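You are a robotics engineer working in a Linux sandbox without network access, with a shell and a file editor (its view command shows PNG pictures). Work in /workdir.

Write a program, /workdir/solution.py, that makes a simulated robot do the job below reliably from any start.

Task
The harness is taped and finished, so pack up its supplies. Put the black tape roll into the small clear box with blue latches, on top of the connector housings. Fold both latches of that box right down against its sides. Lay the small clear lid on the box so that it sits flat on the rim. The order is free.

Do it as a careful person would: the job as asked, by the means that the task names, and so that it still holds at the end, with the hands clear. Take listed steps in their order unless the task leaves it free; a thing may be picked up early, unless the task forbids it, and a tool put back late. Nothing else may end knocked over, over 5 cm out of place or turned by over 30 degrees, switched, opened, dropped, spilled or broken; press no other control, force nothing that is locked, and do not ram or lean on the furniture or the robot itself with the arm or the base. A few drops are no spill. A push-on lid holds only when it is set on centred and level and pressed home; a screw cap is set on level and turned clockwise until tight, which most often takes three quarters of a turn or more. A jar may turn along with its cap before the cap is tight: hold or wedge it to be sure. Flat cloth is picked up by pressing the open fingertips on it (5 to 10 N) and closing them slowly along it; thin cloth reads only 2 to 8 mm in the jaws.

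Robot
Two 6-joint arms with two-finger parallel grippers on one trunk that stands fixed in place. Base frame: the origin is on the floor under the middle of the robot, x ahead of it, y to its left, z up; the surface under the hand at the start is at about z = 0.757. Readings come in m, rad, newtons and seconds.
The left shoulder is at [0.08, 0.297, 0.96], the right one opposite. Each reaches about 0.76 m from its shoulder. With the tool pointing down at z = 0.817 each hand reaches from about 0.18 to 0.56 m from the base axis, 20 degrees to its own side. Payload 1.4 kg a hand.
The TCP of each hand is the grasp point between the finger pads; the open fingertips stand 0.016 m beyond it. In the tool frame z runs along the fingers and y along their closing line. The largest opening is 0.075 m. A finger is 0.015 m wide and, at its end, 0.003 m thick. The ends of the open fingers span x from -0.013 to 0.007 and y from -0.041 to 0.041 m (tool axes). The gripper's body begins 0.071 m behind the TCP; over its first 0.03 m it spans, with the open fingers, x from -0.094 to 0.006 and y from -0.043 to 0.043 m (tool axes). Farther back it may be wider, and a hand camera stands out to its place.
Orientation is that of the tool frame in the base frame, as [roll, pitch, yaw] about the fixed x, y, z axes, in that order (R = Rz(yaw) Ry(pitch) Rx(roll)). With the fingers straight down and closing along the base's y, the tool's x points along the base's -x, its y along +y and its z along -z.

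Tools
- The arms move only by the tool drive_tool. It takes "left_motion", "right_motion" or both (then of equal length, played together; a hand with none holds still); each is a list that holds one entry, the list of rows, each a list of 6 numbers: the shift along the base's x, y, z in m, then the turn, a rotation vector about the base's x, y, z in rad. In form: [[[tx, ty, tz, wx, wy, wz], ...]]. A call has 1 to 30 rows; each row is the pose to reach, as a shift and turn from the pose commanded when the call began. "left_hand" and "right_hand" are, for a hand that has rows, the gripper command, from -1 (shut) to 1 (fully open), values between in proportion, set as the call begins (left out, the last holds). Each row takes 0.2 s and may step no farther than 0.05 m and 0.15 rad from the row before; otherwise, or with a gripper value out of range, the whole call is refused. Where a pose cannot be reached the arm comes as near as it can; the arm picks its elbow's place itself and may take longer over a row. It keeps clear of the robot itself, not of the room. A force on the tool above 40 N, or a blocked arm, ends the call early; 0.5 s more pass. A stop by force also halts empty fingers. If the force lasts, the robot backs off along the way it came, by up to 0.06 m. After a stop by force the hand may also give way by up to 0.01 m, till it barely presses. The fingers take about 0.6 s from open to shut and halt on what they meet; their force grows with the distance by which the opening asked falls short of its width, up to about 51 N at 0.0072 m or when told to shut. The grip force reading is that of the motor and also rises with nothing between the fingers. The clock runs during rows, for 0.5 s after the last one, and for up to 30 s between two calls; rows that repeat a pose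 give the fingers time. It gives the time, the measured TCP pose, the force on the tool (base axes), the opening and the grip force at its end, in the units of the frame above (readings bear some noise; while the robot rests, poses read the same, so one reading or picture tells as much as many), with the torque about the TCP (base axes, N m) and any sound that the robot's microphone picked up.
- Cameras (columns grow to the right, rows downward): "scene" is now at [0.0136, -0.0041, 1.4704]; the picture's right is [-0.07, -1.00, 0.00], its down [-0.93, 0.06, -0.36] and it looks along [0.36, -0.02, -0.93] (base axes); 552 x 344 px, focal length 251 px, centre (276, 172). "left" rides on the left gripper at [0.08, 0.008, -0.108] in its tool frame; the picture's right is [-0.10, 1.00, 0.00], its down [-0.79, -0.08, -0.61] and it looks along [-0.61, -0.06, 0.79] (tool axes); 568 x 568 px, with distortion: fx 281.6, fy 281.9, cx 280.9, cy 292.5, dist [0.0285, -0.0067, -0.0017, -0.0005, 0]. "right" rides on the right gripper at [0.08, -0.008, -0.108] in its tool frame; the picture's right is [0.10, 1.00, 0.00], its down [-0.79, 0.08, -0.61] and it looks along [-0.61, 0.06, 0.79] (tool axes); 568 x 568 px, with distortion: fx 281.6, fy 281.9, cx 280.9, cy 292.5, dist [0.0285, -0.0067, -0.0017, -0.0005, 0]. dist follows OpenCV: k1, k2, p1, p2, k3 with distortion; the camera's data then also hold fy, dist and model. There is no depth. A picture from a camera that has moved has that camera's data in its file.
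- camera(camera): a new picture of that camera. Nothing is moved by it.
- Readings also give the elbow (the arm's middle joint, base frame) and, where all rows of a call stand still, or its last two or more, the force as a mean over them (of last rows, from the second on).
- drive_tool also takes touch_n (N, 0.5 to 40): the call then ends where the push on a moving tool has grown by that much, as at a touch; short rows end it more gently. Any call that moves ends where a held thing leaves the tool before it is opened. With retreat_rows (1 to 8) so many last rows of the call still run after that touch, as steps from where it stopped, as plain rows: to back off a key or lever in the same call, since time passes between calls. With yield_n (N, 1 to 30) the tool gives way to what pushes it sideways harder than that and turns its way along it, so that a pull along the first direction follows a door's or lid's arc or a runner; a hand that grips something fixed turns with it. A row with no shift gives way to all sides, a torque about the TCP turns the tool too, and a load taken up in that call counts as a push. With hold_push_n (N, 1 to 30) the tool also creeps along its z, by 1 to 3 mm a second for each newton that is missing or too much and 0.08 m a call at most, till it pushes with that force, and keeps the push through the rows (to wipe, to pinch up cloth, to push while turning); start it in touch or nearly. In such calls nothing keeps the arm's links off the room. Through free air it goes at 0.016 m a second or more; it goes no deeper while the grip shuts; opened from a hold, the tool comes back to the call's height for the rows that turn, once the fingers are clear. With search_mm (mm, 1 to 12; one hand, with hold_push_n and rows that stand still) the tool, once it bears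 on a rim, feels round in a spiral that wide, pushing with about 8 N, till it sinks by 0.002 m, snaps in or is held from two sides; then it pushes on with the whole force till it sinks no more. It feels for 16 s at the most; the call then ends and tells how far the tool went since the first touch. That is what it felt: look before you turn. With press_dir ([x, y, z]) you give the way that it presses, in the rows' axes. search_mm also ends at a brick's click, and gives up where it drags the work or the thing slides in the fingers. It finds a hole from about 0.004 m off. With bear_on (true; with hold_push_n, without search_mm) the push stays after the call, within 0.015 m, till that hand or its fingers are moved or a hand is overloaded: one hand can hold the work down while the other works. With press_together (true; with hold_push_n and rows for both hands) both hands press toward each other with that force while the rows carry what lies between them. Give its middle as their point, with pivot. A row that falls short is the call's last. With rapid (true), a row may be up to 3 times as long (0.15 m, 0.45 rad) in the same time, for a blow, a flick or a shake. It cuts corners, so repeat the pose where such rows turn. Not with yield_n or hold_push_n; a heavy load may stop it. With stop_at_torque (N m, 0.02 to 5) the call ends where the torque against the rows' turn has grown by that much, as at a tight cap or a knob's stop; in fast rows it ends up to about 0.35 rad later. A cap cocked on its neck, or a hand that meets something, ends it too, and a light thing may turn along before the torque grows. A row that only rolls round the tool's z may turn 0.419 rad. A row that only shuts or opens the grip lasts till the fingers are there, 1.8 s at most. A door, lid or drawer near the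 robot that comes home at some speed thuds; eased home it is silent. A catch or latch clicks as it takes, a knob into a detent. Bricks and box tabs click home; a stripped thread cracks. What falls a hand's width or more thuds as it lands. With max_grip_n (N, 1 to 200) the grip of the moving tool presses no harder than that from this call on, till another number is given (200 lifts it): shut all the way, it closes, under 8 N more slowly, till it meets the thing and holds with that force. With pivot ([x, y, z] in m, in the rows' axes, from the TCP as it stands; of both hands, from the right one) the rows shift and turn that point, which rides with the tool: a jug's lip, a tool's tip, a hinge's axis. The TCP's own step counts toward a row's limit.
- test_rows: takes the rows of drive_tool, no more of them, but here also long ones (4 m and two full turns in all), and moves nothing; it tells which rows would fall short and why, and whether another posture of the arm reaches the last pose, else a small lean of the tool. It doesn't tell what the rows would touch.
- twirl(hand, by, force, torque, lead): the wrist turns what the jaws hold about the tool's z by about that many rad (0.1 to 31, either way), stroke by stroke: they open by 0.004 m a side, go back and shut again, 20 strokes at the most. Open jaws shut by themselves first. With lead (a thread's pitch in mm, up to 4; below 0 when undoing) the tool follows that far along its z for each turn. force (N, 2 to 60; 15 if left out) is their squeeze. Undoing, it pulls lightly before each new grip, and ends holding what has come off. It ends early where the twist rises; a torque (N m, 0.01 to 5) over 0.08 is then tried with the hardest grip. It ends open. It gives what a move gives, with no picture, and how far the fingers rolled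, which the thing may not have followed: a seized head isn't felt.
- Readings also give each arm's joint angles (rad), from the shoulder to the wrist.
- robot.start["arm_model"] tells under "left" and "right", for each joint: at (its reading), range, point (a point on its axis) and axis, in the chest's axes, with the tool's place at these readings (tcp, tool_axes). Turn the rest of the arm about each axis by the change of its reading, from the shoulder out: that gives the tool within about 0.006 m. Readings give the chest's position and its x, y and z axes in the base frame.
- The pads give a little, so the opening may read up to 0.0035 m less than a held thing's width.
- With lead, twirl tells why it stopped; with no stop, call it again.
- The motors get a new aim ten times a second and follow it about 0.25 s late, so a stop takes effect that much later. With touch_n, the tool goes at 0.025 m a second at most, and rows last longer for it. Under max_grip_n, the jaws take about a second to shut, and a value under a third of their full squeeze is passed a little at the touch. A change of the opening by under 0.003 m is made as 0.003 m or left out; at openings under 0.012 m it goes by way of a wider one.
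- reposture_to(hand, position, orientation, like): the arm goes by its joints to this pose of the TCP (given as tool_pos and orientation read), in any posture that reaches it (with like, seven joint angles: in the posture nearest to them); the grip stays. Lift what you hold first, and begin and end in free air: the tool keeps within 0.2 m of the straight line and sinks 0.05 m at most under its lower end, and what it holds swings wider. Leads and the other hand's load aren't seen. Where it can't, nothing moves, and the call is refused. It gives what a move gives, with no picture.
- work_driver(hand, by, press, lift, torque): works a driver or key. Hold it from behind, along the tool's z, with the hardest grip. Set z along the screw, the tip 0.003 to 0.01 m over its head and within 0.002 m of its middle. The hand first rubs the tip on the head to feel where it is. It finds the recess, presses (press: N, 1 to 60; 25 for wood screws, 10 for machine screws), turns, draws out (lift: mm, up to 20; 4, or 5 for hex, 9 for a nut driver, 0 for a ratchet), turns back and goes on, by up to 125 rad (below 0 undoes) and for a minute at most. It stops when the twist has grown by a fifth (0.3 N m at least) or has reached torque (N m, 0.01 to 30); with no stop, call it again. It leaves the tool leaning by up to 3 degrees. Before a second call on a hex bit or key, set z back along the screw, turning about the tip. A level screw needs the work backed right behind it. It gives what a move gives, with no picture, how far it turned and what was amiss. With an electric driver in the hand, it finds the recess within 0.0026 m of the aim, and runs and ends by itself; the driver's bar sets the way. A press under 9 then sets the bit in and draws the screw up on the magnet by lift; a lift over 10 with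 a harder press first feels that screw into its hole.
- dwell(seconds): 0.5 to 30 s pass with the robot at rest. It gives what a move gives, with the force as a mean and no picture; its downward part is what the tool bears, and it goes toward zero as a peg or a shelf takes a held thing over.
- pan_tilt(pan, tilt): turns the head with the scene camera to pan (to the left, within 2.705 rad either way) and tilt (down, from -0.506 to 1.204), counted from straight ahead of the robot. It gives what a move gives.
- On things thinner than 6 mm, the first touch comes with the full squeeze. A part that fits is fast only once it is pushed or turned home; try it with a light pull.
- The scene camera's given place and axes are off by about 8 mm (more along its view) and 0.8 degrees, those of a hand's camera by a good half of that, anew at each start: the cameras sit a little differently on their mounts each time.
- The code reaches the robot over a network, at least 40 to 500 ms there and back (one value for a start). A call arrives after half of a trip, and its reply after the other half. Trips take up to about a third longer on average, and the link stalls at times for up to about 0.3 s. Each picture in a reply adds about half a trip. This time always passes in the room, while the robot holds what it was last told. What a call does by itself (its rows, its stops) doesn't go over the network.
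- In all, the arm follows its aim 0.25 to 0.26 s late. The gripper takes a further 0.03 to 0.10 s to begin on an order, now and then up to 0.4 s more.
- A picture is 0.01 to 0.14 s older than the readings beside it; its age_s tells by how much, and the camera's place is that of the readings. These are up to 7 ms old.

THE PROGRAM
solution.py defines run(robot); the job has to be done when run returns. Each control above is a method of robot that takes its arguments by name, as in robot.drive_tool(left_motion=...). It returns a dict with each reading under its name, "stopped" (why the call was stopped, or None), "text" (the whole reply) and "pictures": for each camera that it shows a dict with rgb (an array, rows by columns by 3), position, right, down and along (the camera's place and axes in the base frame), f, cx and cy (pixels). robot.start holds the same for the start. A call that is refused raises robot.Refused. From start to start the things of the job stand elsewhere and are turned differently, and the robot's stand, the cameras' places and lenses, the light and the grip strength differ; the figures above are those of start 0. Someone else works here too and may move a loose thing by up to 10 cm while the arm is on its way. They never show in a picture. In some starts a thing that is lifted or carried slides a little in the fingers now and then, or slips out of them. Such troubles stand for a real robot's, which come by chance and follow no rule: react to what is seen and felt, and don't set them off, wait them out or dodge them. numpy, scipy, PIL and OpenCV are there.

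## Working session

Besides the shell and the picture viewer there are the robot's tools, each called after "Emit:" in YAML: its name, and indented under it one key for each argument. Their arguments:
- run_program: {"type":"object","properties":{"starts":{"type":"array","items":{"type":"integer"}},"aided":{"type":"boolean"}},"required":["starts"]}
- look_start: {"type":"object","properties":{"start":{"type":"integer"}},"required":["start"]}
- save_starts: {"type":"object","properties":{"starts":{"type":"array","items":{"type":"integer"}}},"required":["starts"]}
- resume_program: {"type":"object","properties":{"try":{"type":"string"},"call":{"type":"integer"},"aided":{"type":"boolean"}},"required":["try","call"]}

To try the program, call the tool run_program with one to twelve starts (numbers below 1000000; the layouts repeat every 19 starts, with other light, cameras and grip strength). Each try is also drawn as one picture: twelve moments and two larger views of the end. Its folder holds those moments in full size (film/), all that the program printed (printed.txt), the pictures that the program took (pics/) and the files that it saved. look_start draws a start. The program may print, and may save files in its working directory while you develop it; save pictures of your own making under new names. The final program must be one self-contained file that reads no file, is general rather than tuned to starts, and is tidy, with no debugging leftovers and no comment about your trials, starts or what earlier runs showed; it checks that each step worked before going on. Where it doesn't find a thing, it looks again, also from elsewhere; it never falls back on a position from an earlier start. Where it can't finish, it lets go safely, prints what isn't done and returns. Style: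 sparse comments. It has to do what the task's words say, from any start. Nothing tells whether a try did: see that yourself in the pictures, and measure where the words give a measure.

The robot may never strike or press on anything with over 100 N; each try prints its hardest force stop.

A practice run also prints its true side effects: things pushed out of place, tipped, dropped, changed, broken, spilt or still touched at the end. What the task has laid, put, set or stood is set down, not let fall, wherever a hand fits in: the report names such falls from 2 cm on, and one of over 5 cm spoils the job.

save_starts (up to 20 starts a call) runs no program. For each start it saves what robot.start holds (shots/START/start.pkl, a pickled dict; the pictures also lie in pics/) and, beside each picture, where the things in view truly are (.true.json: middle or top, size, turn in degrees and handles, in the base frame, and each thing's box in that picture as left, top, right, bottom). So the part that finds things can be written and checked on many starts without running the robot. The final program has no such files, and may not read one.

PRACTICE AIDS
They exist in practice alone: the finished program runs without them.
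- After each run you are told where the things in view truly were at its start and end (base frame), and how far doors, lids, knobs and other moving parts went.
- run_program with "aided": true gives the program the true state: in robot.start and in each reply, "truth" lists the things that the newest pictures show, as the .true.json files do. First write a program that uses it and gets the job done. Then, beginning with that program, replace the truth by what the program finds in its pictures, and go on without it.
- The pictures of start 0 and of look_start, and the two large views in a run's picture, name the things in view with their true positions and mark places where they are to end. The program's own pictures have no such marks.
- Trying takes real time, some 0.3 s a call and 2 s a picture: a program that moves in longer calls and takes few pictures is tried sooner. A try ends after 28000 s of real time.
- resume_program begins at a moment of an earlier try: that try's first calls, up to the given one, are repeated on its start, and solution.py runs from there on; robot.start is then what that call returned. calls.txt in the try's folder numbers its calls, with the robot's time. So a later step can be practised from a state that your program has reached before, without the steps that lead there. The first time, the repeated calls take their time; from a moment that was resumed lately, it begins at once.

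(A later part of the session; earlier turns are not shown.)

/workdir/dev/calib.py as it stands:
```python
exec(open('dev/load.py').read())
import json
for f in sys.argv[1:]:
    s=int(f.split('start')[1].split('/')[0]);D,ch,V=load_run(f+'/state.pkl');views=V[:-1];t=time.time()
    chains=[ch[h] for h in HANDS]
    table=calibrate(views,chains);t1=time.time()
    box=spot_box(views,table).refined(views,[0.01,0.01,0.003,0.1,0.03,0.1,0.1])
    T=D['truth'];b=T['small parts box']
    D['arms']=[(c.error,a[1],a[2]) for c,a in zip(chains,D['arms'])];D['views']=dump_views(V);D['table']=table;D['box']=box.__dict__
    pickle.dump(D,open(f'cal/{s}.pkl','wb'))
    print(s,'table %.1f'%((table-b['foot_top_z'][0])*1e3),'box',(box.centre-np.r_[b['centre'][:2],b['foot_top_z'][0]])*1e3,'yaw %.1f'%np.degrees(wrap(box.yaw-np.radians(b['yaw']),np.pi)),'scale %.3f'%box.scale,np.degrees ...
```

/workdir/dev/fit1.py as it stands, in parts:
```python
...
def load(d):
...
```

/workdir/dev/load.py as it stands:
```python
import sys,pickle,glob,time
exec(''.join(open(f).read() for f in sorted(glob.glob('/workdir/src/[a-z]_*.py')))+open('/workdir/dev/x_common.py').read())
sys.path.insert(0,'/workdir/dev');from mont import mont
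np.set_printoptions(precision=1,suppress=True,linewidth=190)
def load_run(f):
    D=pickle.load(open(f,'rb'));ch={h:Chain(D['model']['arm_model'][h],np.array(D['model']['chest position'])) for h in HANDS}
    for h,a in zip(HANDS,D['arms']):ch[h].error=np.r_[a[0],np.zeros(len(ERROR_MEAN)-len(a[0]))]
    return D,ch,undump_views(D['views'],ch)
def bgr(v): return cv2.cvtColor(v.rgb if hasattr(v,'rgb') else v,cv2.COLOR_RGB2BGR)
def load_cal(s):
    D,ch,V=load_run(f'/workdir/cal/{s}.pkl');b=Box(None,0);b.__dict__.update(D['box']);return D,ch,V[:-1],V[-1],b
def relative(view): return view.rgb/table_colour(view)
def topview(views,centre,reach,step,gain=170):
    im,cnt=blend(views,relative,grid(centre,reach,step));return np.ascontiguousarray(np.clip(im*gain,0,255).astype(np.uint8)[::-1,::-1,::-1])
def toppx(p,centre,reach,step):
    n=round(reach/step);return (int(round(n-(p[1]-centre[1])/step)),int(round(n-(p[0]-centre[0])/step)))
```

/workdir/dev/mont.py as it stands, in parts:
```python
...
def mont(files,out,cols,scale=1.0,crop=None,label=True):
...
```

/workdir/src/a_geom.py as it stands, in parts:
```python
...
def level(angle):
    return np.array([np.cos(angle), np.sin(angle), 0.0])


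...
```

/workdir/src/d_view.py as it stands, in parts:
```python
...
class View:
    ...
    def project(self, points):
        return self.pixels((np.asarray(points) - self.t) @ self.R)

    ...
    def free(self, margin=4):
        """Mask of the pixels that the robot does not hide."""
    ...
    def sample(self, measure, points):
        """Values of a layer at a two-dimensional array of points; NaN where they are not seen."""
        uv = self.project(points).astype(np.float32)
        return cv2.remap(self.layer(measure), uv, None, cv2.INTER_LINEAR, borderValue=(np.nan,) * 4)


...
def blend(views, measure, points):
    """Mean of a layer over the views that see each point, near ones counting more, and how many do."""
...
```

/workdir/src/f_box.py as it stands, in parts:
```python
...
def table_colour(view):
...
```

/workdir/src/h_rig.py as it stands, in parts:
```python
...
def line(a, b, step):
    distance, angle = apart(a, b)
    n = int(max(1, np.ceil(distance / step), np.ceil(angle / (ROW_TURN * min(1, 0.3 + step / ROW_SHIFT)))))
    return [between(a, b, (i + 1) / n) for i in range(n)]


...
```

Emit:
run_program:
  starts: [10,11,12,13,14,15,16,17,18]
  aided: true

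```text
start 10: the program ran to its end; ended at 89 s after 63 calls; force stops 0; side effects: none; picture: runs/017_start10/film.png
truly, at the start (base frame, m): left latch of the small parts box middle [0.472, 0.183, 0.82], turned to 180.0 degrees (shut 0.0, open 180.0); right latch of the small parts box middle [0.423, 0.067, 0.82], turned to 180.0 degrees (shut 0.0, open 180.0); insulating tape middle [0.626, 0.014, 0.766], turned 121.0 degrees; small parts box middle [0.448, 0.125, 0.784], turned -113.0 degrees; small box lid middle [0.346, -0.06, 0.766], turned 24.0 degrees; small box rim top [0.448, 0.125, 0.811], turned -113.0 degrees; connector housing middle [0.394, 0.114, 0.765], turned 175.0 degrees; connector housing middle [0.422, 0.102, 0.765], turned -14.0 degrees; connector housing middle [0.45, 0.091, 0.765], turned -4.0 degrees; connector housing middle [0.406, 0.142, 0.765], turned 154.0 degrees; connector housing middle [0.434, 0.131, 0.765], turned -94.0 degrees; connector housing middle [0.478, 0.079, 0.765], turned -136.0 degrees; connector housing middle [0.462, 0.119, 0.765], turned -113.0 degrees; connector housing middle [0.418, 0.171, 0.765], turned -112.0 degrees; connector housing middle [0.49, 0.107, 0.765], turned -44.0 degrees; connector housing middle [0.446, 0.159, 0.765], turned 136.0 degrees
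truly, at the end (base frame, m): left latch of the small parts box middle [0.472, 0.183, 0.82], turned to 180.0 degrees (shut 0.0, open 180.0); right latch of the small parts box middle [0.423, 0.067, 0.82], turned to 180.0 degrees (shut 0.0, open 180.0); insulating tape middle [0.626, 0.014, 0.766], turned 121.0 degrees; small parts box middle [0.448, 0.125, 0.784], turned -113.0 degrees; small box lid middle [0.346, -0.06, 0.766], turned 24.0 degrees; small box rim top [0.448, 0.125, 0.811], turned -113.0 degrees; connector housing middle [0.45, 0.091, 0.765], turned -4.0 degrees; connector housing middle [0.422, 0.102, 0.765], turned -14.0 degrees; connector housing middle [0.462, 0.119, 0.765], turned -113.0 degrees; connector housing middle [0.434, 0.131, 0.765], turned -94.0 degrees; connector housing middle [0.478, 0.079, 0.765], turned -136.0 degrees; connector housing middle [0.49, 0.107, 0.765], turned -44.0 degrees; connector housing middle [0.394, 0.114, 0.765], turned 175.0 degrees; connector housing middle [0.474, 0.147, 0.765], turned 45.0 degrees; connector housing middle [0.406, 0.142, 0.765], turned 154.0 degrees; connector housing middle [0.446, 0.159, 0.765], turned 136.0 degrees
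truly, parts that move: left latch of the small parts box turns from 0 (shut) to 180 (open) degrees: 180 at the start, 180 to 180 on the way, 180 at the end; right latch of the small parts box turns from 0 (shut) to 180 (open) degrees: 180 at the start, 180 to 180 on the way, 180 at the end
calls 63 27 True

start 11: the program ran to its end; ended at 112 s after 67 calls; force stops 0; side effects: none; picture: runs/017_start11/film.png
truly, at the start (base frame, m): left latch of the small parts box middle [0.505, 0.083, 0.832], turned to 180.0 degrees (shut 0.0, open 180.0); right latch of the small parts box middle [0.386, 0.042, 0.832], turned to 180.0 degrees (shut 0.0, open 180.0); insulating tape middle [0.552, -0.168, 0.779], turned -31.0 degrees; small parts box middle [0.446, 0.063, 0.796], turned -161.0 degrees; small box lid middle [0.421, -0.238, 0.778], turned 43.0 degrees; small box rim top [0.446, 0.063, 0.823], turned -161.0 degrees; connector housing middle [0.402, 0.096, 0.777], turned 127.0 degrees; connector housing middle [0.431, 0.106, 0.777], turned 106.0 degrees; connector housing middle [0.412, 0.067, 0.777], turned -62.0 degrees; connector housing middle [0.441, 0.077, 0.777], turned -142.0 degrees; connector housing middle [0.46, 0.116, 0.777], turned -160.0 degrees; connector housing middle [0.422, 0.038, 0.777], turned -52.0 degrees; connector housing middle [0.47, 0.087, 0.777], turned 88.0 degrees; connector housing middle [0.451, 0.048, 0.777], turned -161.0 degrees; connector housing middle [0.432, 0.01, 0.777], turned 176.0 degrees; connector housing middle [0.48, 0.058, 0.777], turned -3.0 degrees
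truly, at the end (base frame, m): left latch of the small parts box middle [0.505, 0.083, 0.832], turned to 180.0 degrees (shut 0.0, open 180.0); right latch of the small parts box middle [0.386, 0.042, 0.832], turned to 180.0 degrees (shut 0.0, open 180.0); insulating tape middle [0.552, -0.168, 0.779], turned -31.0 degrees; small parts box middle [0.446, 0.063, 0.796], turned -161.0 degrees; small box lid middle [0.421, -0.238, 0.778], turned 43.0 degrees; small box rim top [0.446, 0.063, 0.823], turned -161.0 degrees
truly, parts that move: left latch of the small parts box turns from 0 (shut) to 180 (open) degrees: 180 at the start, 180 to 180 on the way, 180 at the end; right latch of the small parts box turns from 0 (shut) to 180 (open) degrees: 180 at the start, 180 to 180 on the way, 180 at the end; tester power switch turns from -22 (shut) to 22 (open) degrees: -22 at the start, -22 to -22 on the way, -22 at the end; test button slides from 0 (shut) to 4 (open) mm: -0 at the start, -0 to -0 on the way, -0 at the end
calls 67 27 True

start 12: the program ran to its end; ended at 99 s after 65 calls; force stops 0; side effects: none; picture: runs/017_start12/film.png
truly, at the start (base frame, m): left latch of the small parts box middle [0.5, 0.098, 0.816], turned to 180.0 degrees (shut 0.0, open 180.0); right latch of the small parts box middle [0.558, -0.014, 0.816], turned to 180.0 degrees (shut 0.0, open 180.0); insulating tape middle [0.644, -0.121, 0.763], turned -42.0 degrees; small parts box middle [0.529, 0.042, 0.78], turned -62.0 degrees; small box lid middle [0.329, -0.186, 0.763], turned 16.0 degrees; small box rim top [0.529, 0.042, 0.808], turned -62.0 degrees; grey lead terminal farther from the olive bench middle [0.537, -0.179, 0.754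], turned 166.0 degrees; connector housing middle [0.503, -0.006, 0.762], turned -134.0 degrees; connector housing middle [0.488, 0.021, 0.762], turned -155.0 degrees; connector housing middle [0.474, 0.048, 0.762], turned -62.0 degrees; connector housing middle [0.53, 0.008, 0.762], turned 36.0 degrees; connector housing middle [0.515, 0.035, 0.762], turned -43.0 degrees; connector housing middle [0.501, 0.062, 0.762], turned -174.0 degrees; tester power switch middle [0.647, -0.226, 0.83], turned to -22.0 degrees (shut -22.0, open 22.0); connector housing middle [0.557, 0.022, 0.762], turned 47.0 degrees; small black harness plug middle [0.545, 0.293, 0.755], turned 132.0 degrees
truly, at the end (base frame, m): left latch of the small parts box middle [0.5, 0.098, 0.816], turned to 180.0 degrees (shut 0.0, open 180.0); right latch of the small parts box middle [0.558, -0.014, 0.816], turned to 180.0 degrees (shut 0.0, open 180.0); insulating tape middle [0.644, -0.121, 0.763], turned -42.0 degrees; small parts box middle [0.529, 0.042, 0.78], turned -62.0 degrees; small box lid middle [0.329, -0.186, 0.763], turned 16.0 degrees; small box rim top [0.529, 0.042, 0.808], turned -62.0 degrees
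truly, parts that move: left latch of the small parts box turns from 0 (shut) to 180 (open) degrees: 180 at the start, 180 to 180 on the way, 180 at the end; right latch of the small parts box turns from 0 (shut) to 180 (open) degrees: 180 at the start, 180 to 180 on the way, 180 at the end; tester power switch turns from -22 (shut) to 22 (open) degrees: -22 at the start, -22 to -22 on the way, -22 at the end; test button slides from 0 (shut) to 4 (open) mm: -0 at the start, -0 to -0 on the way, -0 at the end
calls 65 27 True

start 13: the program ran to its end; ended at 106 s after 68 calls; force stops 0; side effects: none; picture: runs/017_start13/film.png
truly, at the start (base frame, m): left latch of the small parts box middle [0.524, 0.163, 0.823], turned to 180.0 degrees (shut 0.0, open 180.0); right latch of the small parts box middle [0.476, 0.047, 0.823], turned to 180.0 degrees (shut 0.0, open 180.0); insulating tape middle [0.705, -0.119, 0.769], turned -23.0 degrees; small parts box middle [0.5, 0.105, 0.787], turned -113.0 degrees; small box lid middle [0.46, -0.168, 0.769], turned -164.0 degrees; small box rim top [0.5, 0.105, 0.814], turned -113.0 degrees; connector housing middle [0.446, 0.095, 0.768], turned 175.0 degrees; connector housing middle [0.474, 0.083, 0.768], turned -14.0 degrees; connector housing middle [0.458, 0.123, 0.768], turned 154.0 degrees; connector housing middle [0.502, 0.071, 0.768], turned -4.0 degrees; connector housing middle [0.486, 0.111, 0.768], turned -94.0 degrees; connector housing middle [0.53, 0.059, 0.768], turned -136.0 degrees; connector housing middle [0.47, 0.151, 0.768], turned -112.0 degrees; connector housing middle [0.514, 0.099, 0.768], turned -113.0 degrees; connector housing middle [0.498, 0.139, 0.768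], turned 136.0 degrees; connector housing middle [0.542, 0.087, 0.768], turned -44.0 degrees
truly, at the end (base frame, m): left latch of the small parts box middle [0.524, 0.163, 0.823], turned to 180.0 degrees (shut 0.0, open 180.0); right latch of the small parts box middle [0.476, 0.047, 0.823], turned to 180.0 degrees (shut 0.0, open 180.0); insulating tape middle [0.705, -0.119, 0.769], turned -23.0 degrees; small parts box middle [0.5, 0.105, 0.787], turned -113.0 degrees; small box lid middle [0.46, -0.168, 0.769], turned -164.0 degrees; small box rim top [0.5, 0.105, 0.814], turned -113.0 degrees
truly, parts that move: left latch of the small parts box turns from 0 (shut) to 180 (open) degrees: 180 at the start, 180 to 180 on the way, 180 at the end; right latch of the small parts box turns from 0 (shut) to 180 (open) degrees: 180 at the start, 180 to 180 on the way, 180 at the end; tester power switch turns from -22 (shut) to 22 (open) degrees: -22 at the start, -22 to -22 on the way, -22 at the end; test button slides from 0 (shut) to 4 (open) mm: -0 at the start, -0 to -0 on the way, -0 at the end
calls 68 27 True

start 14: the program ran to its end; ended at 101 s after 67 calls; force stops 0; side effects: none; picture: runs/017_start14/film.png
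truly, at the start (base frame, m): left latch of the small parts box middle [0.621, 0.1, 0.828], turned to 180.0 degrees (shut 0.0, open 180.0); right latch of the small parts box middle [0.536, 0.007, 0.828], turned to 180.0 degrees (shut 0.0, open 180.0); insulating tape middle [0.673, -0.061, 0.776], turned 31.0 degrees; small parts box middle [0.578, 0.053, 0.792], turned -132.0 degrees; small box lid middle [0.369, -0.139, 0.775], turned 168.0 degrees; small box rim top [0.578, 0.053, 0.82], turned -132.0 degrees; connector housing middle [0.524, 0.062, 0.774], turned 156.0 degrees; connector housing middle [0.545, 0.084, 0.774], turned 135.0 degrees; connector housing middle [0.565, 0.107, 0.774], turned -131.0 degrees; connector housing middle [0.547, 0.041, 0.774], turned -34.0 degrees; connector housing middle [0.567, 0.064, 0.774], turned -113.0 degrees; connector housing middle [0.588, 0.086, 0.774], turned 116.0 degrees; connector housing middle [0.569, 0.021, 0.774], turned -23.0 degrees; 6-way harness connector middle [0.604, 0.193, 0.77], turned -133.0 degrees; small black harness plug middle [0.584, 0.277, 0.768], turned 133.0 degrees; connector housing middle [0.59, 0.043, 0.774], turned -133.0 degrees
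truly, at the end (base frame, m): left latch of the small parts box middle [0.621, 0.1, 0.828], turned to 180.0 degrees (shut 0.0, open 180.0); right latch of the small parts box middle [0.536, 0.007, 0.828], turned to 180.0 degrees (shut 0.0, open 180.0); insulating tape middle [0.673, -0.061, 0.776], turned 31.0 degrees; small parts box middle [0.578, 0.053, 0.792], turned -132.0 degrees; small box lid middle [0.369, -0.139, 0.775], turned 168.0 degrees; small box rim top [0.578, 0.053, 0.82], turned -132.0 degrees
truly, parts that move: left latch of the small parts box turns from 0 (shut) to 180 (open) degrees: 180 at the start, 180 to 180 on the way, 180 at the end; right latch of the small parts box turns from 0 (shut) to 180 (open) degrees: 180 at the start, 180 to 180 on the way, 180 at the end; test button slides from 0 (shut) to 4 (open) mm: -0 at the start, -0 to -0 on the way, -0 at the end; tester power switch turns from -22 (shut) to 22 (open) degrees: -22 at the start, -22 to -22 on the way, -22 at the end
calls 67 27 True

start 15: the program ran to its end; ended at 95 s after 64 calls; force stops 0; side effects: none; picture: runs/017_start15/film.png
truly, at the start (base frame, m): left latch of the small parts box middle [0.569, 0.083, 0.831], turned to 180.0 degrees (shut 0.0, open 180.0); right latch of the small parts box middle [0.468, 0.008, 0.831], turned to 180.0 degrees (shut 0.0, open 180.0); insulating tape middle [0.623, -0.057, 0.777], turned 24.0 degrees; small parts box middle [0.519, 0.046, 0.795], turned -143.0 degrees; small box lid middle [0.371, -0.065, 0.777], turned 131.0 degrees; small box rim top [0.519, 0.046, 0.822], turned -143.0 degrees; connector housing middle [0.467, 0.064, 0.776], turned 145.0 degrees; connector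 housing middle [0.491, 0.082, 0.776], turned 124.0 degrees; connector housing middle [0.485, 0.04, 0.776], turned -45.0 degrees; connector housing middle [0.516, 0.101, 0.776], turned -142.0 degrees; connector housing middle [0.51, 0.058, 0.776], turned -124.0 degrees; connector housing middle [0.504, 0.015, 0.776], turned -34.0 degrees; connector housing middle [0.534, 0.076, 0.776], turned 105.0 degrees; connector housing middle [0.528, 0.033, 0.776], turned -144.0 degrees; connector housing middle [0.552, 0.052, 0.776], turned 15.0 degrees; connector housing middle [0.522, -0.009, 0.776], turned -166.0 degrees
truly, at the end (base frame, m): left latch of the small parts box middle [0.569, 0.083, 0.831], turned to 180.0 degrees (shut 0.0, open 180.0); right latch of the small parts box middle [0.468, 0.008, 0.831], turned to 180.0 degrees (shut 0.0, open 180.0); insulating tape middle [0.623, -0.057, 0.777], turned 24.0 degrees; small parts box middle [0.519, 0.046, 0.795], turned -143.0 degrees; small box lid middle [0.371, -0.065, 0.777], turned 131.0 degrees; small box rim top [0.519, 0.046, 0.822], turned -143.0 degrees
truly, parts that move: left latch of the small parts box turns from 0 (shut) to 180 (open) degrees: 180 at the start, 180 to 180 on the way, 180 at the end; right latch of the small parts box turns from 0 (shut) to 180 (open) degrees: 180 at the start, 180 to 180 on the way, 180 at the end; tester power switch turns from -22 (shut) to 22 (open) degrees: -22 at the start, -22 to -22 on the way, -22 at the end; test button slides from 0 (shut) to 4 (open) mm: -0 at the start, -0 to -0 on the way, -0 at the end
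calls 64 27 True

start 16: the program ran to its end; ended at 107 s after 68 calls; force stops 0; side effects: none; picture: runs/017_start16/film.png
truly, at the start (base frame, m): left latch of the small parts box middle [0.499, 0.181, 0.832], turned to 180.0 degrees (shut 0.0, open 180.0); right latch of the small parts box middle [0.486, 0.055, 0.832], turned to 180.0 degrees (shut 0.0, open 180.0); insulating tape middle [0.518, -0.238, 0.778], turned 71.0 degrees; small parts box middle [0.492, 0.118, 0.796], turned -96.0 degrees; small box lid middle [0.381, -0.135, 0.778], turned 80.0 degrees; small box rim top [0.492, 0.118, 0.823], turned -96.0 degrees; connector housing middle [0.444, 0.092, 0.777], turned -168.0 degrees; connector housing middle [0.474, 0.089, 0.777], turned 3.0 degrees; connector housing middle [0.447, 0.123, 0.777], turned 171.0 degrees; connector housing middle [0.477, 0.12, 0.777], turned -77.0 degrees; connector housing middle [0.504, 0.086, 0.777], turned 13.0 degrees; connector housing middle [0.45, 0.153, 0.777], turned -95.0 degrees; connector housing middle [0.507, 0.116, 0.777], turned -96.0 degrees; connector housing middle [0.48, 0.15, 0.777], turned 153.0 degrees; connector housing middle [0.535, 0.083, 0.777], turned -119.0 degrees; connector housing middle [0.51, 0.147, 0.777], turned 62.0 degrees
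truly, at the end (base frame, m): left latch of the small parts box middle [0.499, 0.181, 0.832], turned to 180.0 degrees (shut 0.0, open 180.0); right latch of the small parts box middle [0.486, 0.055, 0.832], turned to 180.0 degrees (shut 0.0, open 180.0); insulating tape middle [0.518, -0.238, 0.778], turned 71.0 degrees; small parts box middle [0.492, 0.118, 0.796], turned -96.0 degrees; small box lid middle [0.381, -0.135, 0.778], turned 80.0 degrees; small box rim top [0.492, 0.118, 0.823], turned -96.0 degrees
truly, parts that move: left latch of the small parts box turns from 0 (shut) to 180 (open) degrees: 180 at the start, 180 to 180 on the way, 180 at the end; right latch of the small parts box turns from 0 (shut) to 180 (open) degrees: 180 at the start, 180 to 180 on the way, 180 at the end; tester power switch turns from -22 (shut) to 22 (open) degrees: -22 at the start, -22 to -22 on the way, -22 at the end; test button slides from 0 (shut) to 4 (open) mm: -0 at the start, -0 to -0 on the way, -0 at the end
calls 68 27 True

start 17: the program ran to its end; ended at 111 s after 65 calls; force stops 0; side effects: none; picture: runs/017_start17/film.png
truly, at the start (base frame, m): left latch of the small parts box middle [0.527, 0.065, 0.824], turned to 180.0 degrees (shut 0.0, open 180.0); right latch of the small parts box middle [0.426, -0.01, 0.824], turned to 180.0 degrees (shut 0.0, open 180.0); insulating tape middle [0.424, -0.313, 0.77], turned -138.0 degrees; small parts box middle [0.477, 0.028, 0.788], turned -144.0 degrees; small box lid middle [0.339, -0.19, 0.77], turned -37.0 degrees; small box rim top [0.477, 0.028, 0.815], turned -144.0 degrees; connector housing middle [0.425, 0.046, 0.769], turned 145.0 degrees; connector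 housing middle [0.45, 0.064, 0.769], turned 123.0 degrees; connector housing middle [0.474, 0.082, 0.769], turned -143.0 degrees; connector housing middle [0.443, 0.022, 0.769], turned -45.0 degrees; connector housing middle [0.468, 0.04, 0.769], turned -124.0 degrees; connector housing middle [0.492, 0.058, 0.769], turned 105.0 degrees; connector housing middle [0.461, -0.003, 0.769], turned -35.0 degrees; connector housing middle [0.486, 0.015, 0.769], turned -144.0 degrees; connector housing middle [0.479, -0.027, 0.769], turned -167.0 degrees; connector housing middle [0.51, 0.033, 0.769], turned 15.0 degrees
truly, at the end (base frame, m): left latch of the small parts box middle [0.527, 0.065, 0.824], turned to 180.0 degrees (shut 0.0, open 180.0); right latch of the small parts box middle [0.426, -0.01, 0.824], turned to 180.0 degrees (shut 0.0, open 180.0); insulating tape middle [0.424, -0.313, 0.77], turned -138.0 degrees; small parts box middle [0.477, 0.028, 0.788], turned -144.0 degrees; small box lid middle [0.339, -0.19, 0.77], turned -37.0 degrees; small box rim top [0.477, 0.028, 0.815], turned -144.0 degrees; small plug housing middle [0.577, -0.566, 0.777], turned 108.0 degrees; small plug housing middle [0.575, -0.577, 0.777], turned 159.0 degrees
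truly, parts that move: left latch of the small parts box turns from 0 (shut) to 180 (open) degrees: 180 at the start, 180 to 180 on the way, 180 at the end; right latch of the small parts box turns from 0 (shut) to 180 (open) degrees: 180 at the start, 180 to 180 on the way, 180 at the end; test button slides from 0 (shut) to 4 (open) mm: -0 at the start, -0 to -0 on the way, -0 at the end; tester power switch turns from -22 (shut) to 22 (open) degrees: -22 at the start, -22 to -22 on the way, -22 at the end
calls 65 27 True

start 18: the program ran to its end; ended at 105 s after 63 calls; force stops 0; side effects: none; picture: runs/017_start18/film.png
truly, at the start (base frame, m): left latch of the small parts box middle [0.54, -0.047, 0.819], turned to 180.0 degrees (shut 0.0, open 180.0); right latch of the small parts box middle [0.487, -0.162, 0.819], turned to 180.0 degrees (shut 0.0, open 180.0); insulating tape middle [0.475, -0.31, 0.765], turned 72.0 degrees; small parts box middle [0.514, -0.105, 0.783], turned -115.0 degrees; small box lid middle [0.317, -0.24, 0.765], turned 16.0 degrees; small box rim top [0.514, -0.105, 0.81], turned -115.0 degrees; connector housing middle [0.485, -0.058, 0.764], turned -114.0 degrees; connector housing middle [0.472, -0.086, 0.764], turned 152.0 degrees; connector housing middle [0.459, -0.113, 0.764], turned 174.0 degrees; connector housing middle [0.512, -0.071, 0.764], turned 134.0 degrees; connector housing middle [0.5, -0.098, 0.764], turned -96.0 degrees; connector housing middle [0.487, -0.126, 0.764], turned -16.0 degrees; connector housing middle [0.54, -0.083, 0.764], turned 44.0 degrees; connector housing middle [0.527, -0.111, 0.764], turned -115.0 degrees; connector housing middle [0.515, -0.139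, 0.764], turned -6.0 degrees; connector housing middle [0.543, -0.151, 0.764], turned -138.0 degrees
truly, at the end (base frame, m): left latch of the small parts box middle [0.54, -0.047, 0.819], turned to 180.0 degrees (shut 0.0, open 180.0); right latch of the small parts box middle [0.487, -0.162, 0.819], turned to 180.0 degrees (shut 0.0, open 180.0); insulating tape middle [0.475, -0.31, 0.765], turned 72.0 degrees; small parts box middle [0.514, -0.105, 0.783], turned -115.0 degrees; small box lid middle [0.317, -0.24, 0.765], turned 16.0 degrees; small box rim top [0.514, -0.105, 0.81], turned -115.0 degrees
truly, parts that move: left latch of the small parts box turns from 0 (shut) to 180 (open) degrees: 180 at the start, 180 to 180 on the way, 180 at the end; right latch of the small parts box turns from 0 (shut) to 180 (open) degrees: 180 at the start, 180 to 180 on the way, 180 at the end; tester power switch turns from -22 (shut) to 22 (open) degrees: -22 at the start, -22 to -22 on the way, -22 at the end; test button slides from 0 (shut) to 4 (open) mm: -0 at the start, -0 to -0 on the way, -0 at the end
calls 63 27 True
```

```bash
cd /workdir && export OMP_NUM_THREADS=1 OPENBLAS_NUM_THREADS=1 && (python3 dev/calib.py runs/017_start1{0,1,2,3,4} & python3 dev/calib.py runs/017_start1{5,6,7,8}; wait)
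```

```text
10 table -3.0 box [-7.6  0.7 -3.3] yaw -0.2 scale 1.010 [-10.9   1. ] t 14 1
15 table -6.5 box [ 3.7  0.6 -6.1] yaw -0.3 scale 0.995 [-2.7 -0.6] t 15 2
11 table -2.5 box [-2.4 -1.  -1.6] yaw -0.4 scale 0.994 [-0.2 -2.4] t 13 1
16 table -4.0 box [-0.4 -4.6 -3.2] yaw -0.1 scale 0.996 [-0.9 -0.7] t 14 1
12 table 0.5 box [-17.7   1.9   0.1] yaw -0.2 scale 0.993 [ 0.4 -0.1] t 15 1
17 table -4.5 box [-5.7  3.7 -4.5] yaw 1.1 scale 1.001 [-2.7 -1.8] t 14 1
13 table -7.0 box [ 2.1 -2.8 -6.3] yaw 0.1 scale 0.997 [-1.8  0.2] t 12 1
18 table -5.0 box [ 8.1  5.1 -4.2] yaw 0.8 scale 0.980 [2.  1.8] t 16 1
14 table -7.0 box [-8.3  5.8 -7.9] yaw -0.1 scale 0.996 [-4.3 -0.2] t 14 1
```

```bash
cd /workdir && export OMP_NUM_THREADS=1 OPENBLAS_NUM_THREADS=1 && cat >> dev/load.py <<'E'
def true_place(D,box,name):
    T=D['truth'];b=T['small parts box'];off=box.centre-np.r_[b['centre'][:2],b['foot_top_z'][0]]
    t=T[name];return np.r_[t['centre'][:2]+off[:2],D['table']],t
def crop(v,p,r=60,k=2.5):
    u,w=v.project(p);
    if not(0<u<v.rgb.shape[1] and 0<w<v.rgb.shape[0]):return None
    M=np.array([[k,0,k*(r-u)],[0,k,k*(r-w)]]);return cv2.warpAffine(bgr(v),M,(int(2*r*k),)*2,flags=cv2.INTER_CUBIC)
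E
cat > dev/t25.py <<'E'
exec(open('dev/load.py').read())
ims=[]
for s in (0,1,3,7,12,13,14,17):
    D,ch,V,sc,box=load_cal(s);p,t=true_place(D,box,'insulating tape');print(s,t['size'],end=' ')
    W=sorted([v for v in V if crop(v,p) is not None and v.free()[tuple(v.project(p)[::-1].astype(int))]],key=lambda v:np.linalg.norm(v.t-p));print(len(W),[round(np.linalg.norm(v.t-p),2) for v in W[:3]])
    ims+=[crop(v,p+0.01*Z,55,2.2) for v in W[:3]]
mont(ims,'dev/a.png',6)
E
python3 dev/t25.py
```

```text
0 [0.059, 0.059, 0.018] 19 [np.float64(0.25), np.float64(0.27), np.float64(0.28)]
1 [0.059, 0.059, 0.018] 15 [np.float64(0.35), np.float64(0.37), np.float64(0.38)]
3 [0.062, 0.062, 0.019] 14 [np.float64(0.34), np.float64(0.35), np.float64(0.37)]
7 [0.058, 0.058, 0.018] 25 [np.float64(0.3), np.float64(0.34), np.float64(0.34)]
12 [0.065, 0.065, 0.02] 19 [np.float64(0.34), np.float64(0.35), np.float64(0.35)]
13 [0.063, 0.063, 0.019] 17 [np.float64(0.39), np.float64(0.4), np.float64(0.42)]
14 [0.064, 0.064, 0.02] 21 [np.float64(0.31), np.float64(0.36), np.float64(0.36)]
17 [0.062, 0.062, 0.019] 15 [np.float64(0.27), np.float64(0.28), np.float64(0.29)]
```

View /workdir/dev/a.png

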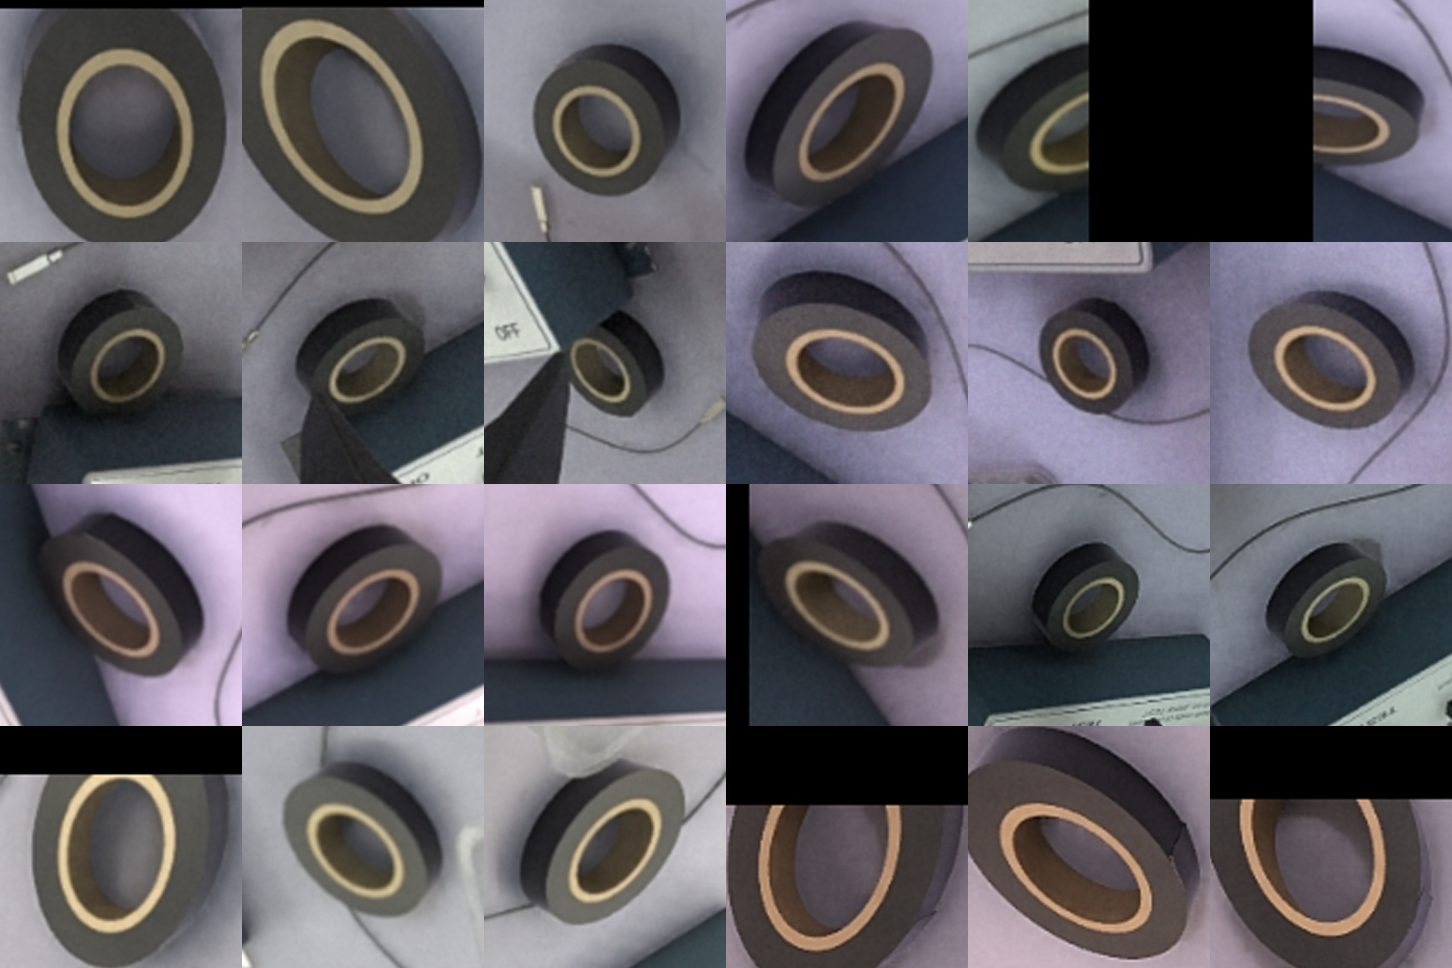

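```bash
cd /workdir && export OMP_NUM_THREADS=1 OPENBLAS_NUM_THREADS=1 && cat > dev/t26.py <<'E'
exec(open('dev/load.py').read())
ims=[]
for s in (0,1,7,14):
    D,ch,V,sc,box=load_cal(s);p,t=true_place(D,box,'small box lid');print(s,t['size'],t['yaw'],end=' ')
    W=sorted([v for v in V if np.abs(v.project(p)-[284,250]).max()<170 and v.free()[tuple(v.project(p)[::-1].astype(int))]],key=lambda v:np.linalg.norm(v.t-p));print(len(W),[round(float(np.linalg.norm(v.t-p)),2) for v in W[:3]])
    ims+=[crop(v,p+0.01*Z,130,1.45) for v in W[:2]]
    for h in (0.003,0.019):
        im=topview(V,p+h*Z,0.094,0.0005).astype(float);m=np.median(im,axis=(0,1));ims.append(np.clip((im-m)*4+128,0,255).astype(np.uint8))
mont(ims,'dev/a.png',4)
E
python3 dev/t26.py
```

```text
0 [0.121, 0.156, 0.02] 120.0 15 [0.29, 0.3, 0.34]
1 [0.121, 0.156, 0.02] 57.0 12 [0.27, 0.3, 0.3]
7 [0.121, 0.156, 0.02] 113.0 12 [0.25, 0.27, 0.29]
14 [0.121, 0.156, 0.02] 168.0 14 [0.28, 0.28, 0.3]
```

View /workdir/dev/a.png

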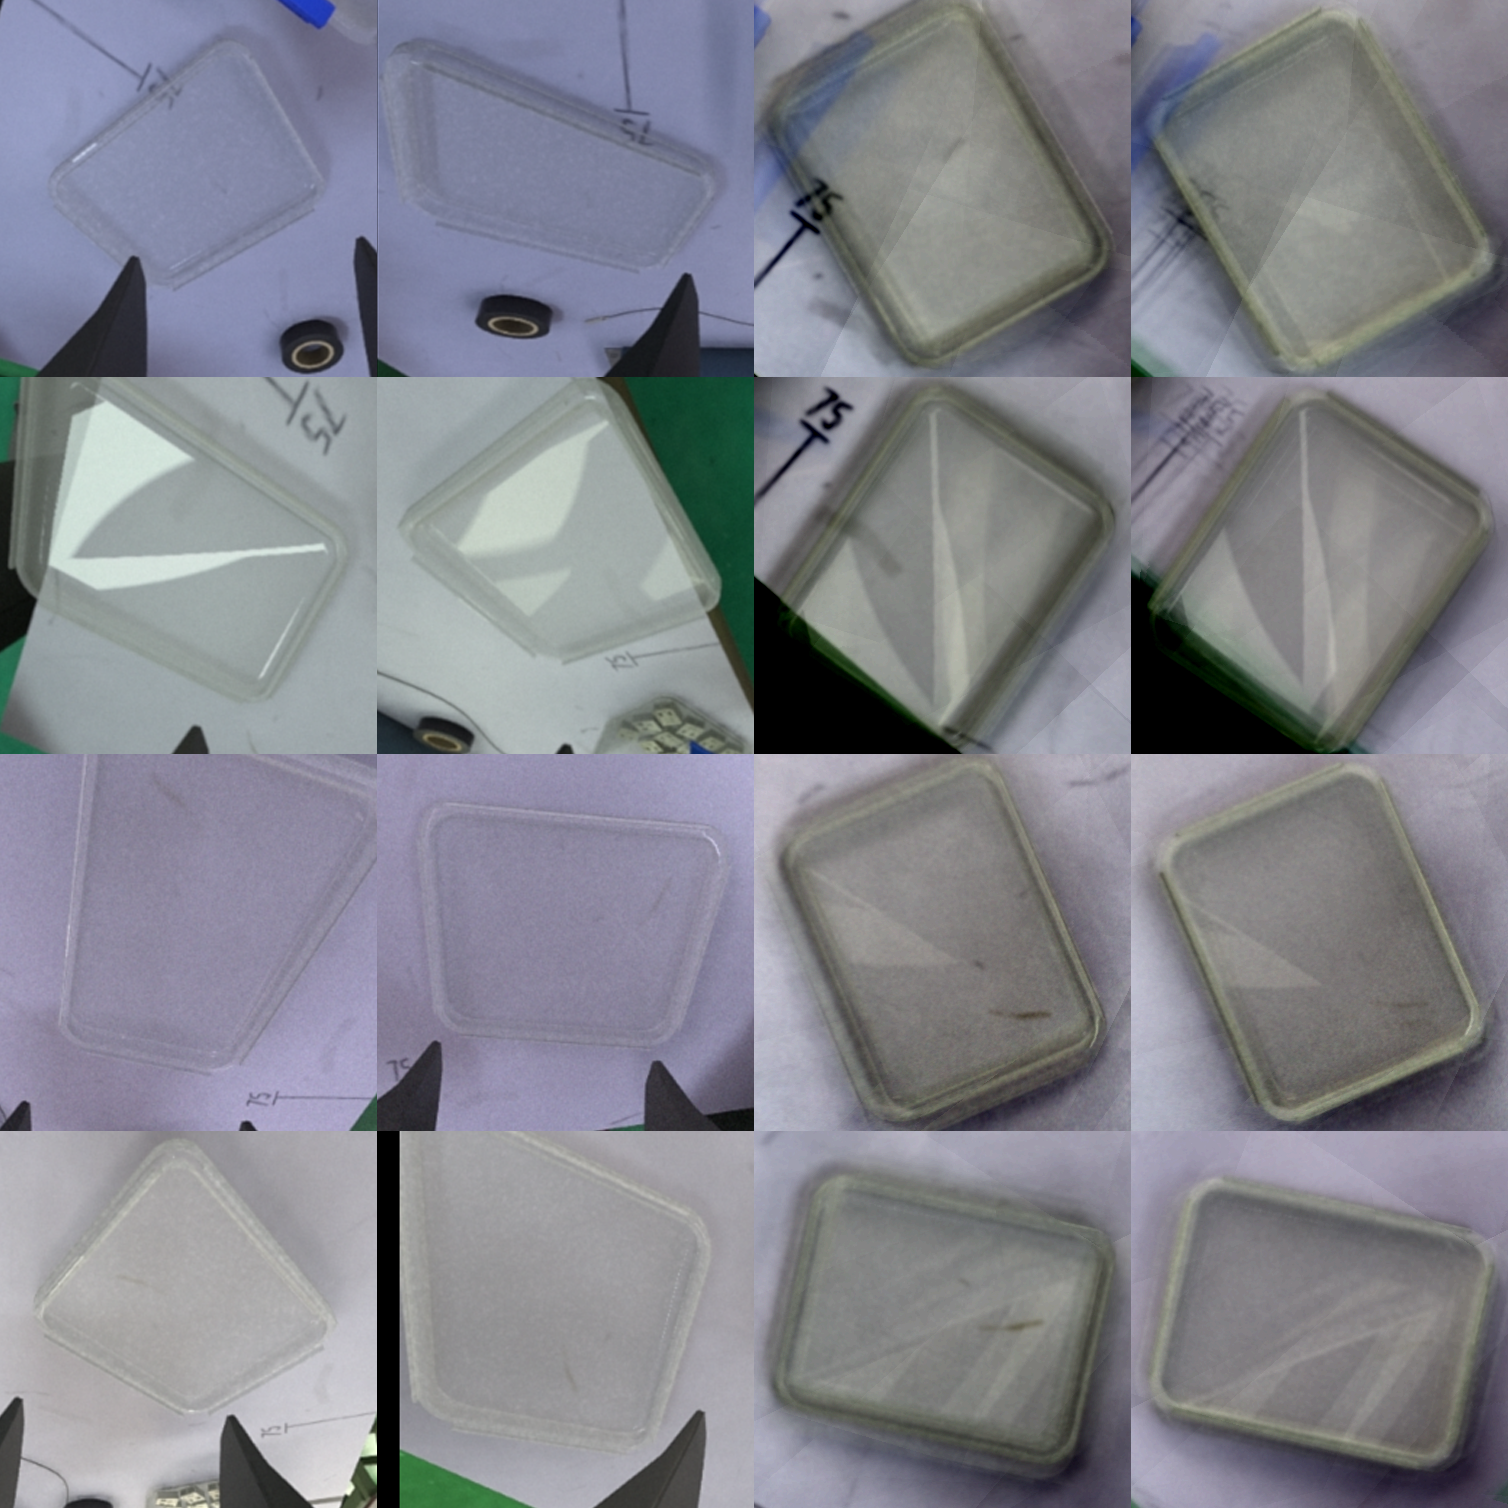

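```bash
cd /workdir && export OMP_NUM_THREADS=1 OPENBLAS_NUM_THREADS=1 && cat > dev/t27.py <<'E'
exec(open('dev/load.py').read())
def logc(view): return np.log((view.rgb+8.0)/(table_colour(view)+8))
def tint(view):
    c=logc(view); return np.clip(c[...,:2].mean(2)-c[...,2],-0.1,0.15)
def sides(c,yaw,half,offs,h,frac=0.7,n=40):
    P=[]
    for k in range(4):
        out=level(yaw+k*np.pi/2);al=np.cross(Z,out)
        P.append(c+h*Z+(half[k%2]+offs)[:,None,None]*out+np.linspace(-frac,frac,n)[:,None]*half[1-k%2]*al)
    return P
offs=np.arange(-0.03,0.0201,0.00025);H=np.array([0.0605,0.078])
rows=[]
for s in range(19):
    D,ch,V,sc,box=load_cal(s);p,t=true_place(D,box,'small box lid');yaw=np.radians(t['yaw'])
    def prof(x,offs=offs):
        return np.array([blend(V,tint,P)[0].mean(1) for P in sides(np.r_[x[:2],p[2]],x[2],H,offs,0.0185)])
    def sc_(x):
        q=prof(x,np.array([-0.0085,-0.005,-0.0035,-0.002,0.0025]));return -(q@[-1,1,1,1,-2]).sum()
    x0=np.r_[p[:2],yaw];G=[x0+[a,b,0] for a in np.arange(-0.006,0.007,0.003) for b in np.arange(-0.006,0.007,0.003)];x0=min(G,key=sc_)
    x=optimize.minimize(sc_,x0,method='Nelder-Mead',options=dict(initial_simplex=x0+np.r_[[[0,0,0]],np.diag([0.002,0.002,0.02])],xatol=1e-4,fatol=1e-4)).x
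    print(s,t['size'],t['tilt'],(x[:2]-p[:2])*1e3,np.degrees(x[2]-yaw).round(1),round(-sc_(x),3))
    c=np.r_[x[:2],p[2]]
    for k,P in enumerate(sides(c,x[2],H,offs,0.0185,0.55)):
        out=level(x[2]+k*np.pi/2);m=c+H[k%2]*out
        for v in V:
            a=v.sample(logc,P)
            if np.isfinite(a).all() and np.linalg.norm(v.t-m)<0.36 and a.min()>-0.5:
                a=a.mean(1);rows.append((k%2,(v.t-m)@out/(v.t[2]-m[2]-0.0185),a-a[-16:].mean(0)))
pickle.dump(rows,open('/tmp/rows.pkl','wb'))
ims=[]
for k in (0,1):
  for f in (lambda a:a.mean(1)*4,lambda a:(a[:,:2].mean(1)-a[:,2])*4):
    im=[]
    for tn in np.arange(-1.2,0.81,0.05):
        R=[f(r[2]) for r in rows if r[0]==k and abs(r[1]-tn)<0.05]
        im.append(np.mean(R,0) if R else np.zeros(len(offs)))
    im=cv2.resize(np.clip(np.array(im)*255+110,0,255).astype(np.uint8),None,fx=3.5,fy=9,interpolation=cv2.INTER_NEAREST);im=cv2.cvtColor(im,cv2.COLOR_GRAY2BGR)
    for o in range(-30,21,5): u=int((o+30)*14);cv2.line(im,(u,0),(u,6),(0,0,255));cv2.putText(im,str(o),(u,18),0,0.4,(0,0,255))
    cv2.line(im,(0,24*9+4),(12,24*9+4),(0,0,255));ims.append(im)
mont(ims,'dev/a.png',2)
E
python3 dev/t27.py
```

```text
0 [0.121, 0.156, 0.02] 0 [0.6 0.8] -0.2 0.267
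1 [0.121, 0.156, 0.02] 0 [-5.6  4.5] -0.6 0.199
2 [0.121, 0.156, 0.02] 0 [-1.3  1.2] 0.2 0.192
3 [0.121, 0.156, 0.02] 0 [0.3 1. ] -0.1 0.154
4 [0.121, 0.156, 0.02] 0 [1.5 1.9] 0.4 0.226
5 [0.121, 0.156, 0.02] 0 [-0.3  0.7] 0.4 0.17
6 [0.121, 0.156, 0.02] 0 [-1.1  0.3] 0.4 0.263
7 [0.121, 0.156, 0.02] 0 [ 0.7 -0.2] -0.0 0.25
8 [0.121, 0.156, 0.02] 0 [-0.6  3.9] -0.4 0.15
9 [0.121, 0.156, 0.02] 0 [0.2 0.9] 0.1 0.302
10 [0.121, 0.156, 0.02] 0 [-0.4 -0.3] -0.7 0.276
11 [0.121, 0.156, 0.02] 0 [0.  2.1] -0.3 0.147
12 [0.121, 0.156, 0.02] 0 [ 0.9 -0.4] 0.3 0.223
13 [0.121, 0.156, 0.02] 0 [-3.1  1.2] -0.3 0.237
14 [0.121, 0.156, 0.02] 0 [-0.9 -0.2] 0.0 0.214
15 [0.121, 0.156, 0.02] 0 [-0.3  1.3] 0.0 0.183
16 [0.121, 0.156, 0.02] 0 [-1.9  1.1] -0.5 0.26
17 [0.121, 0.156, 0.02] 0 [ 2.1 -0.3] 0.1 0.217
18 [0.121, 0.156, 0.02] 0 [ 2.1 -0.5] -0.1 0.218
```

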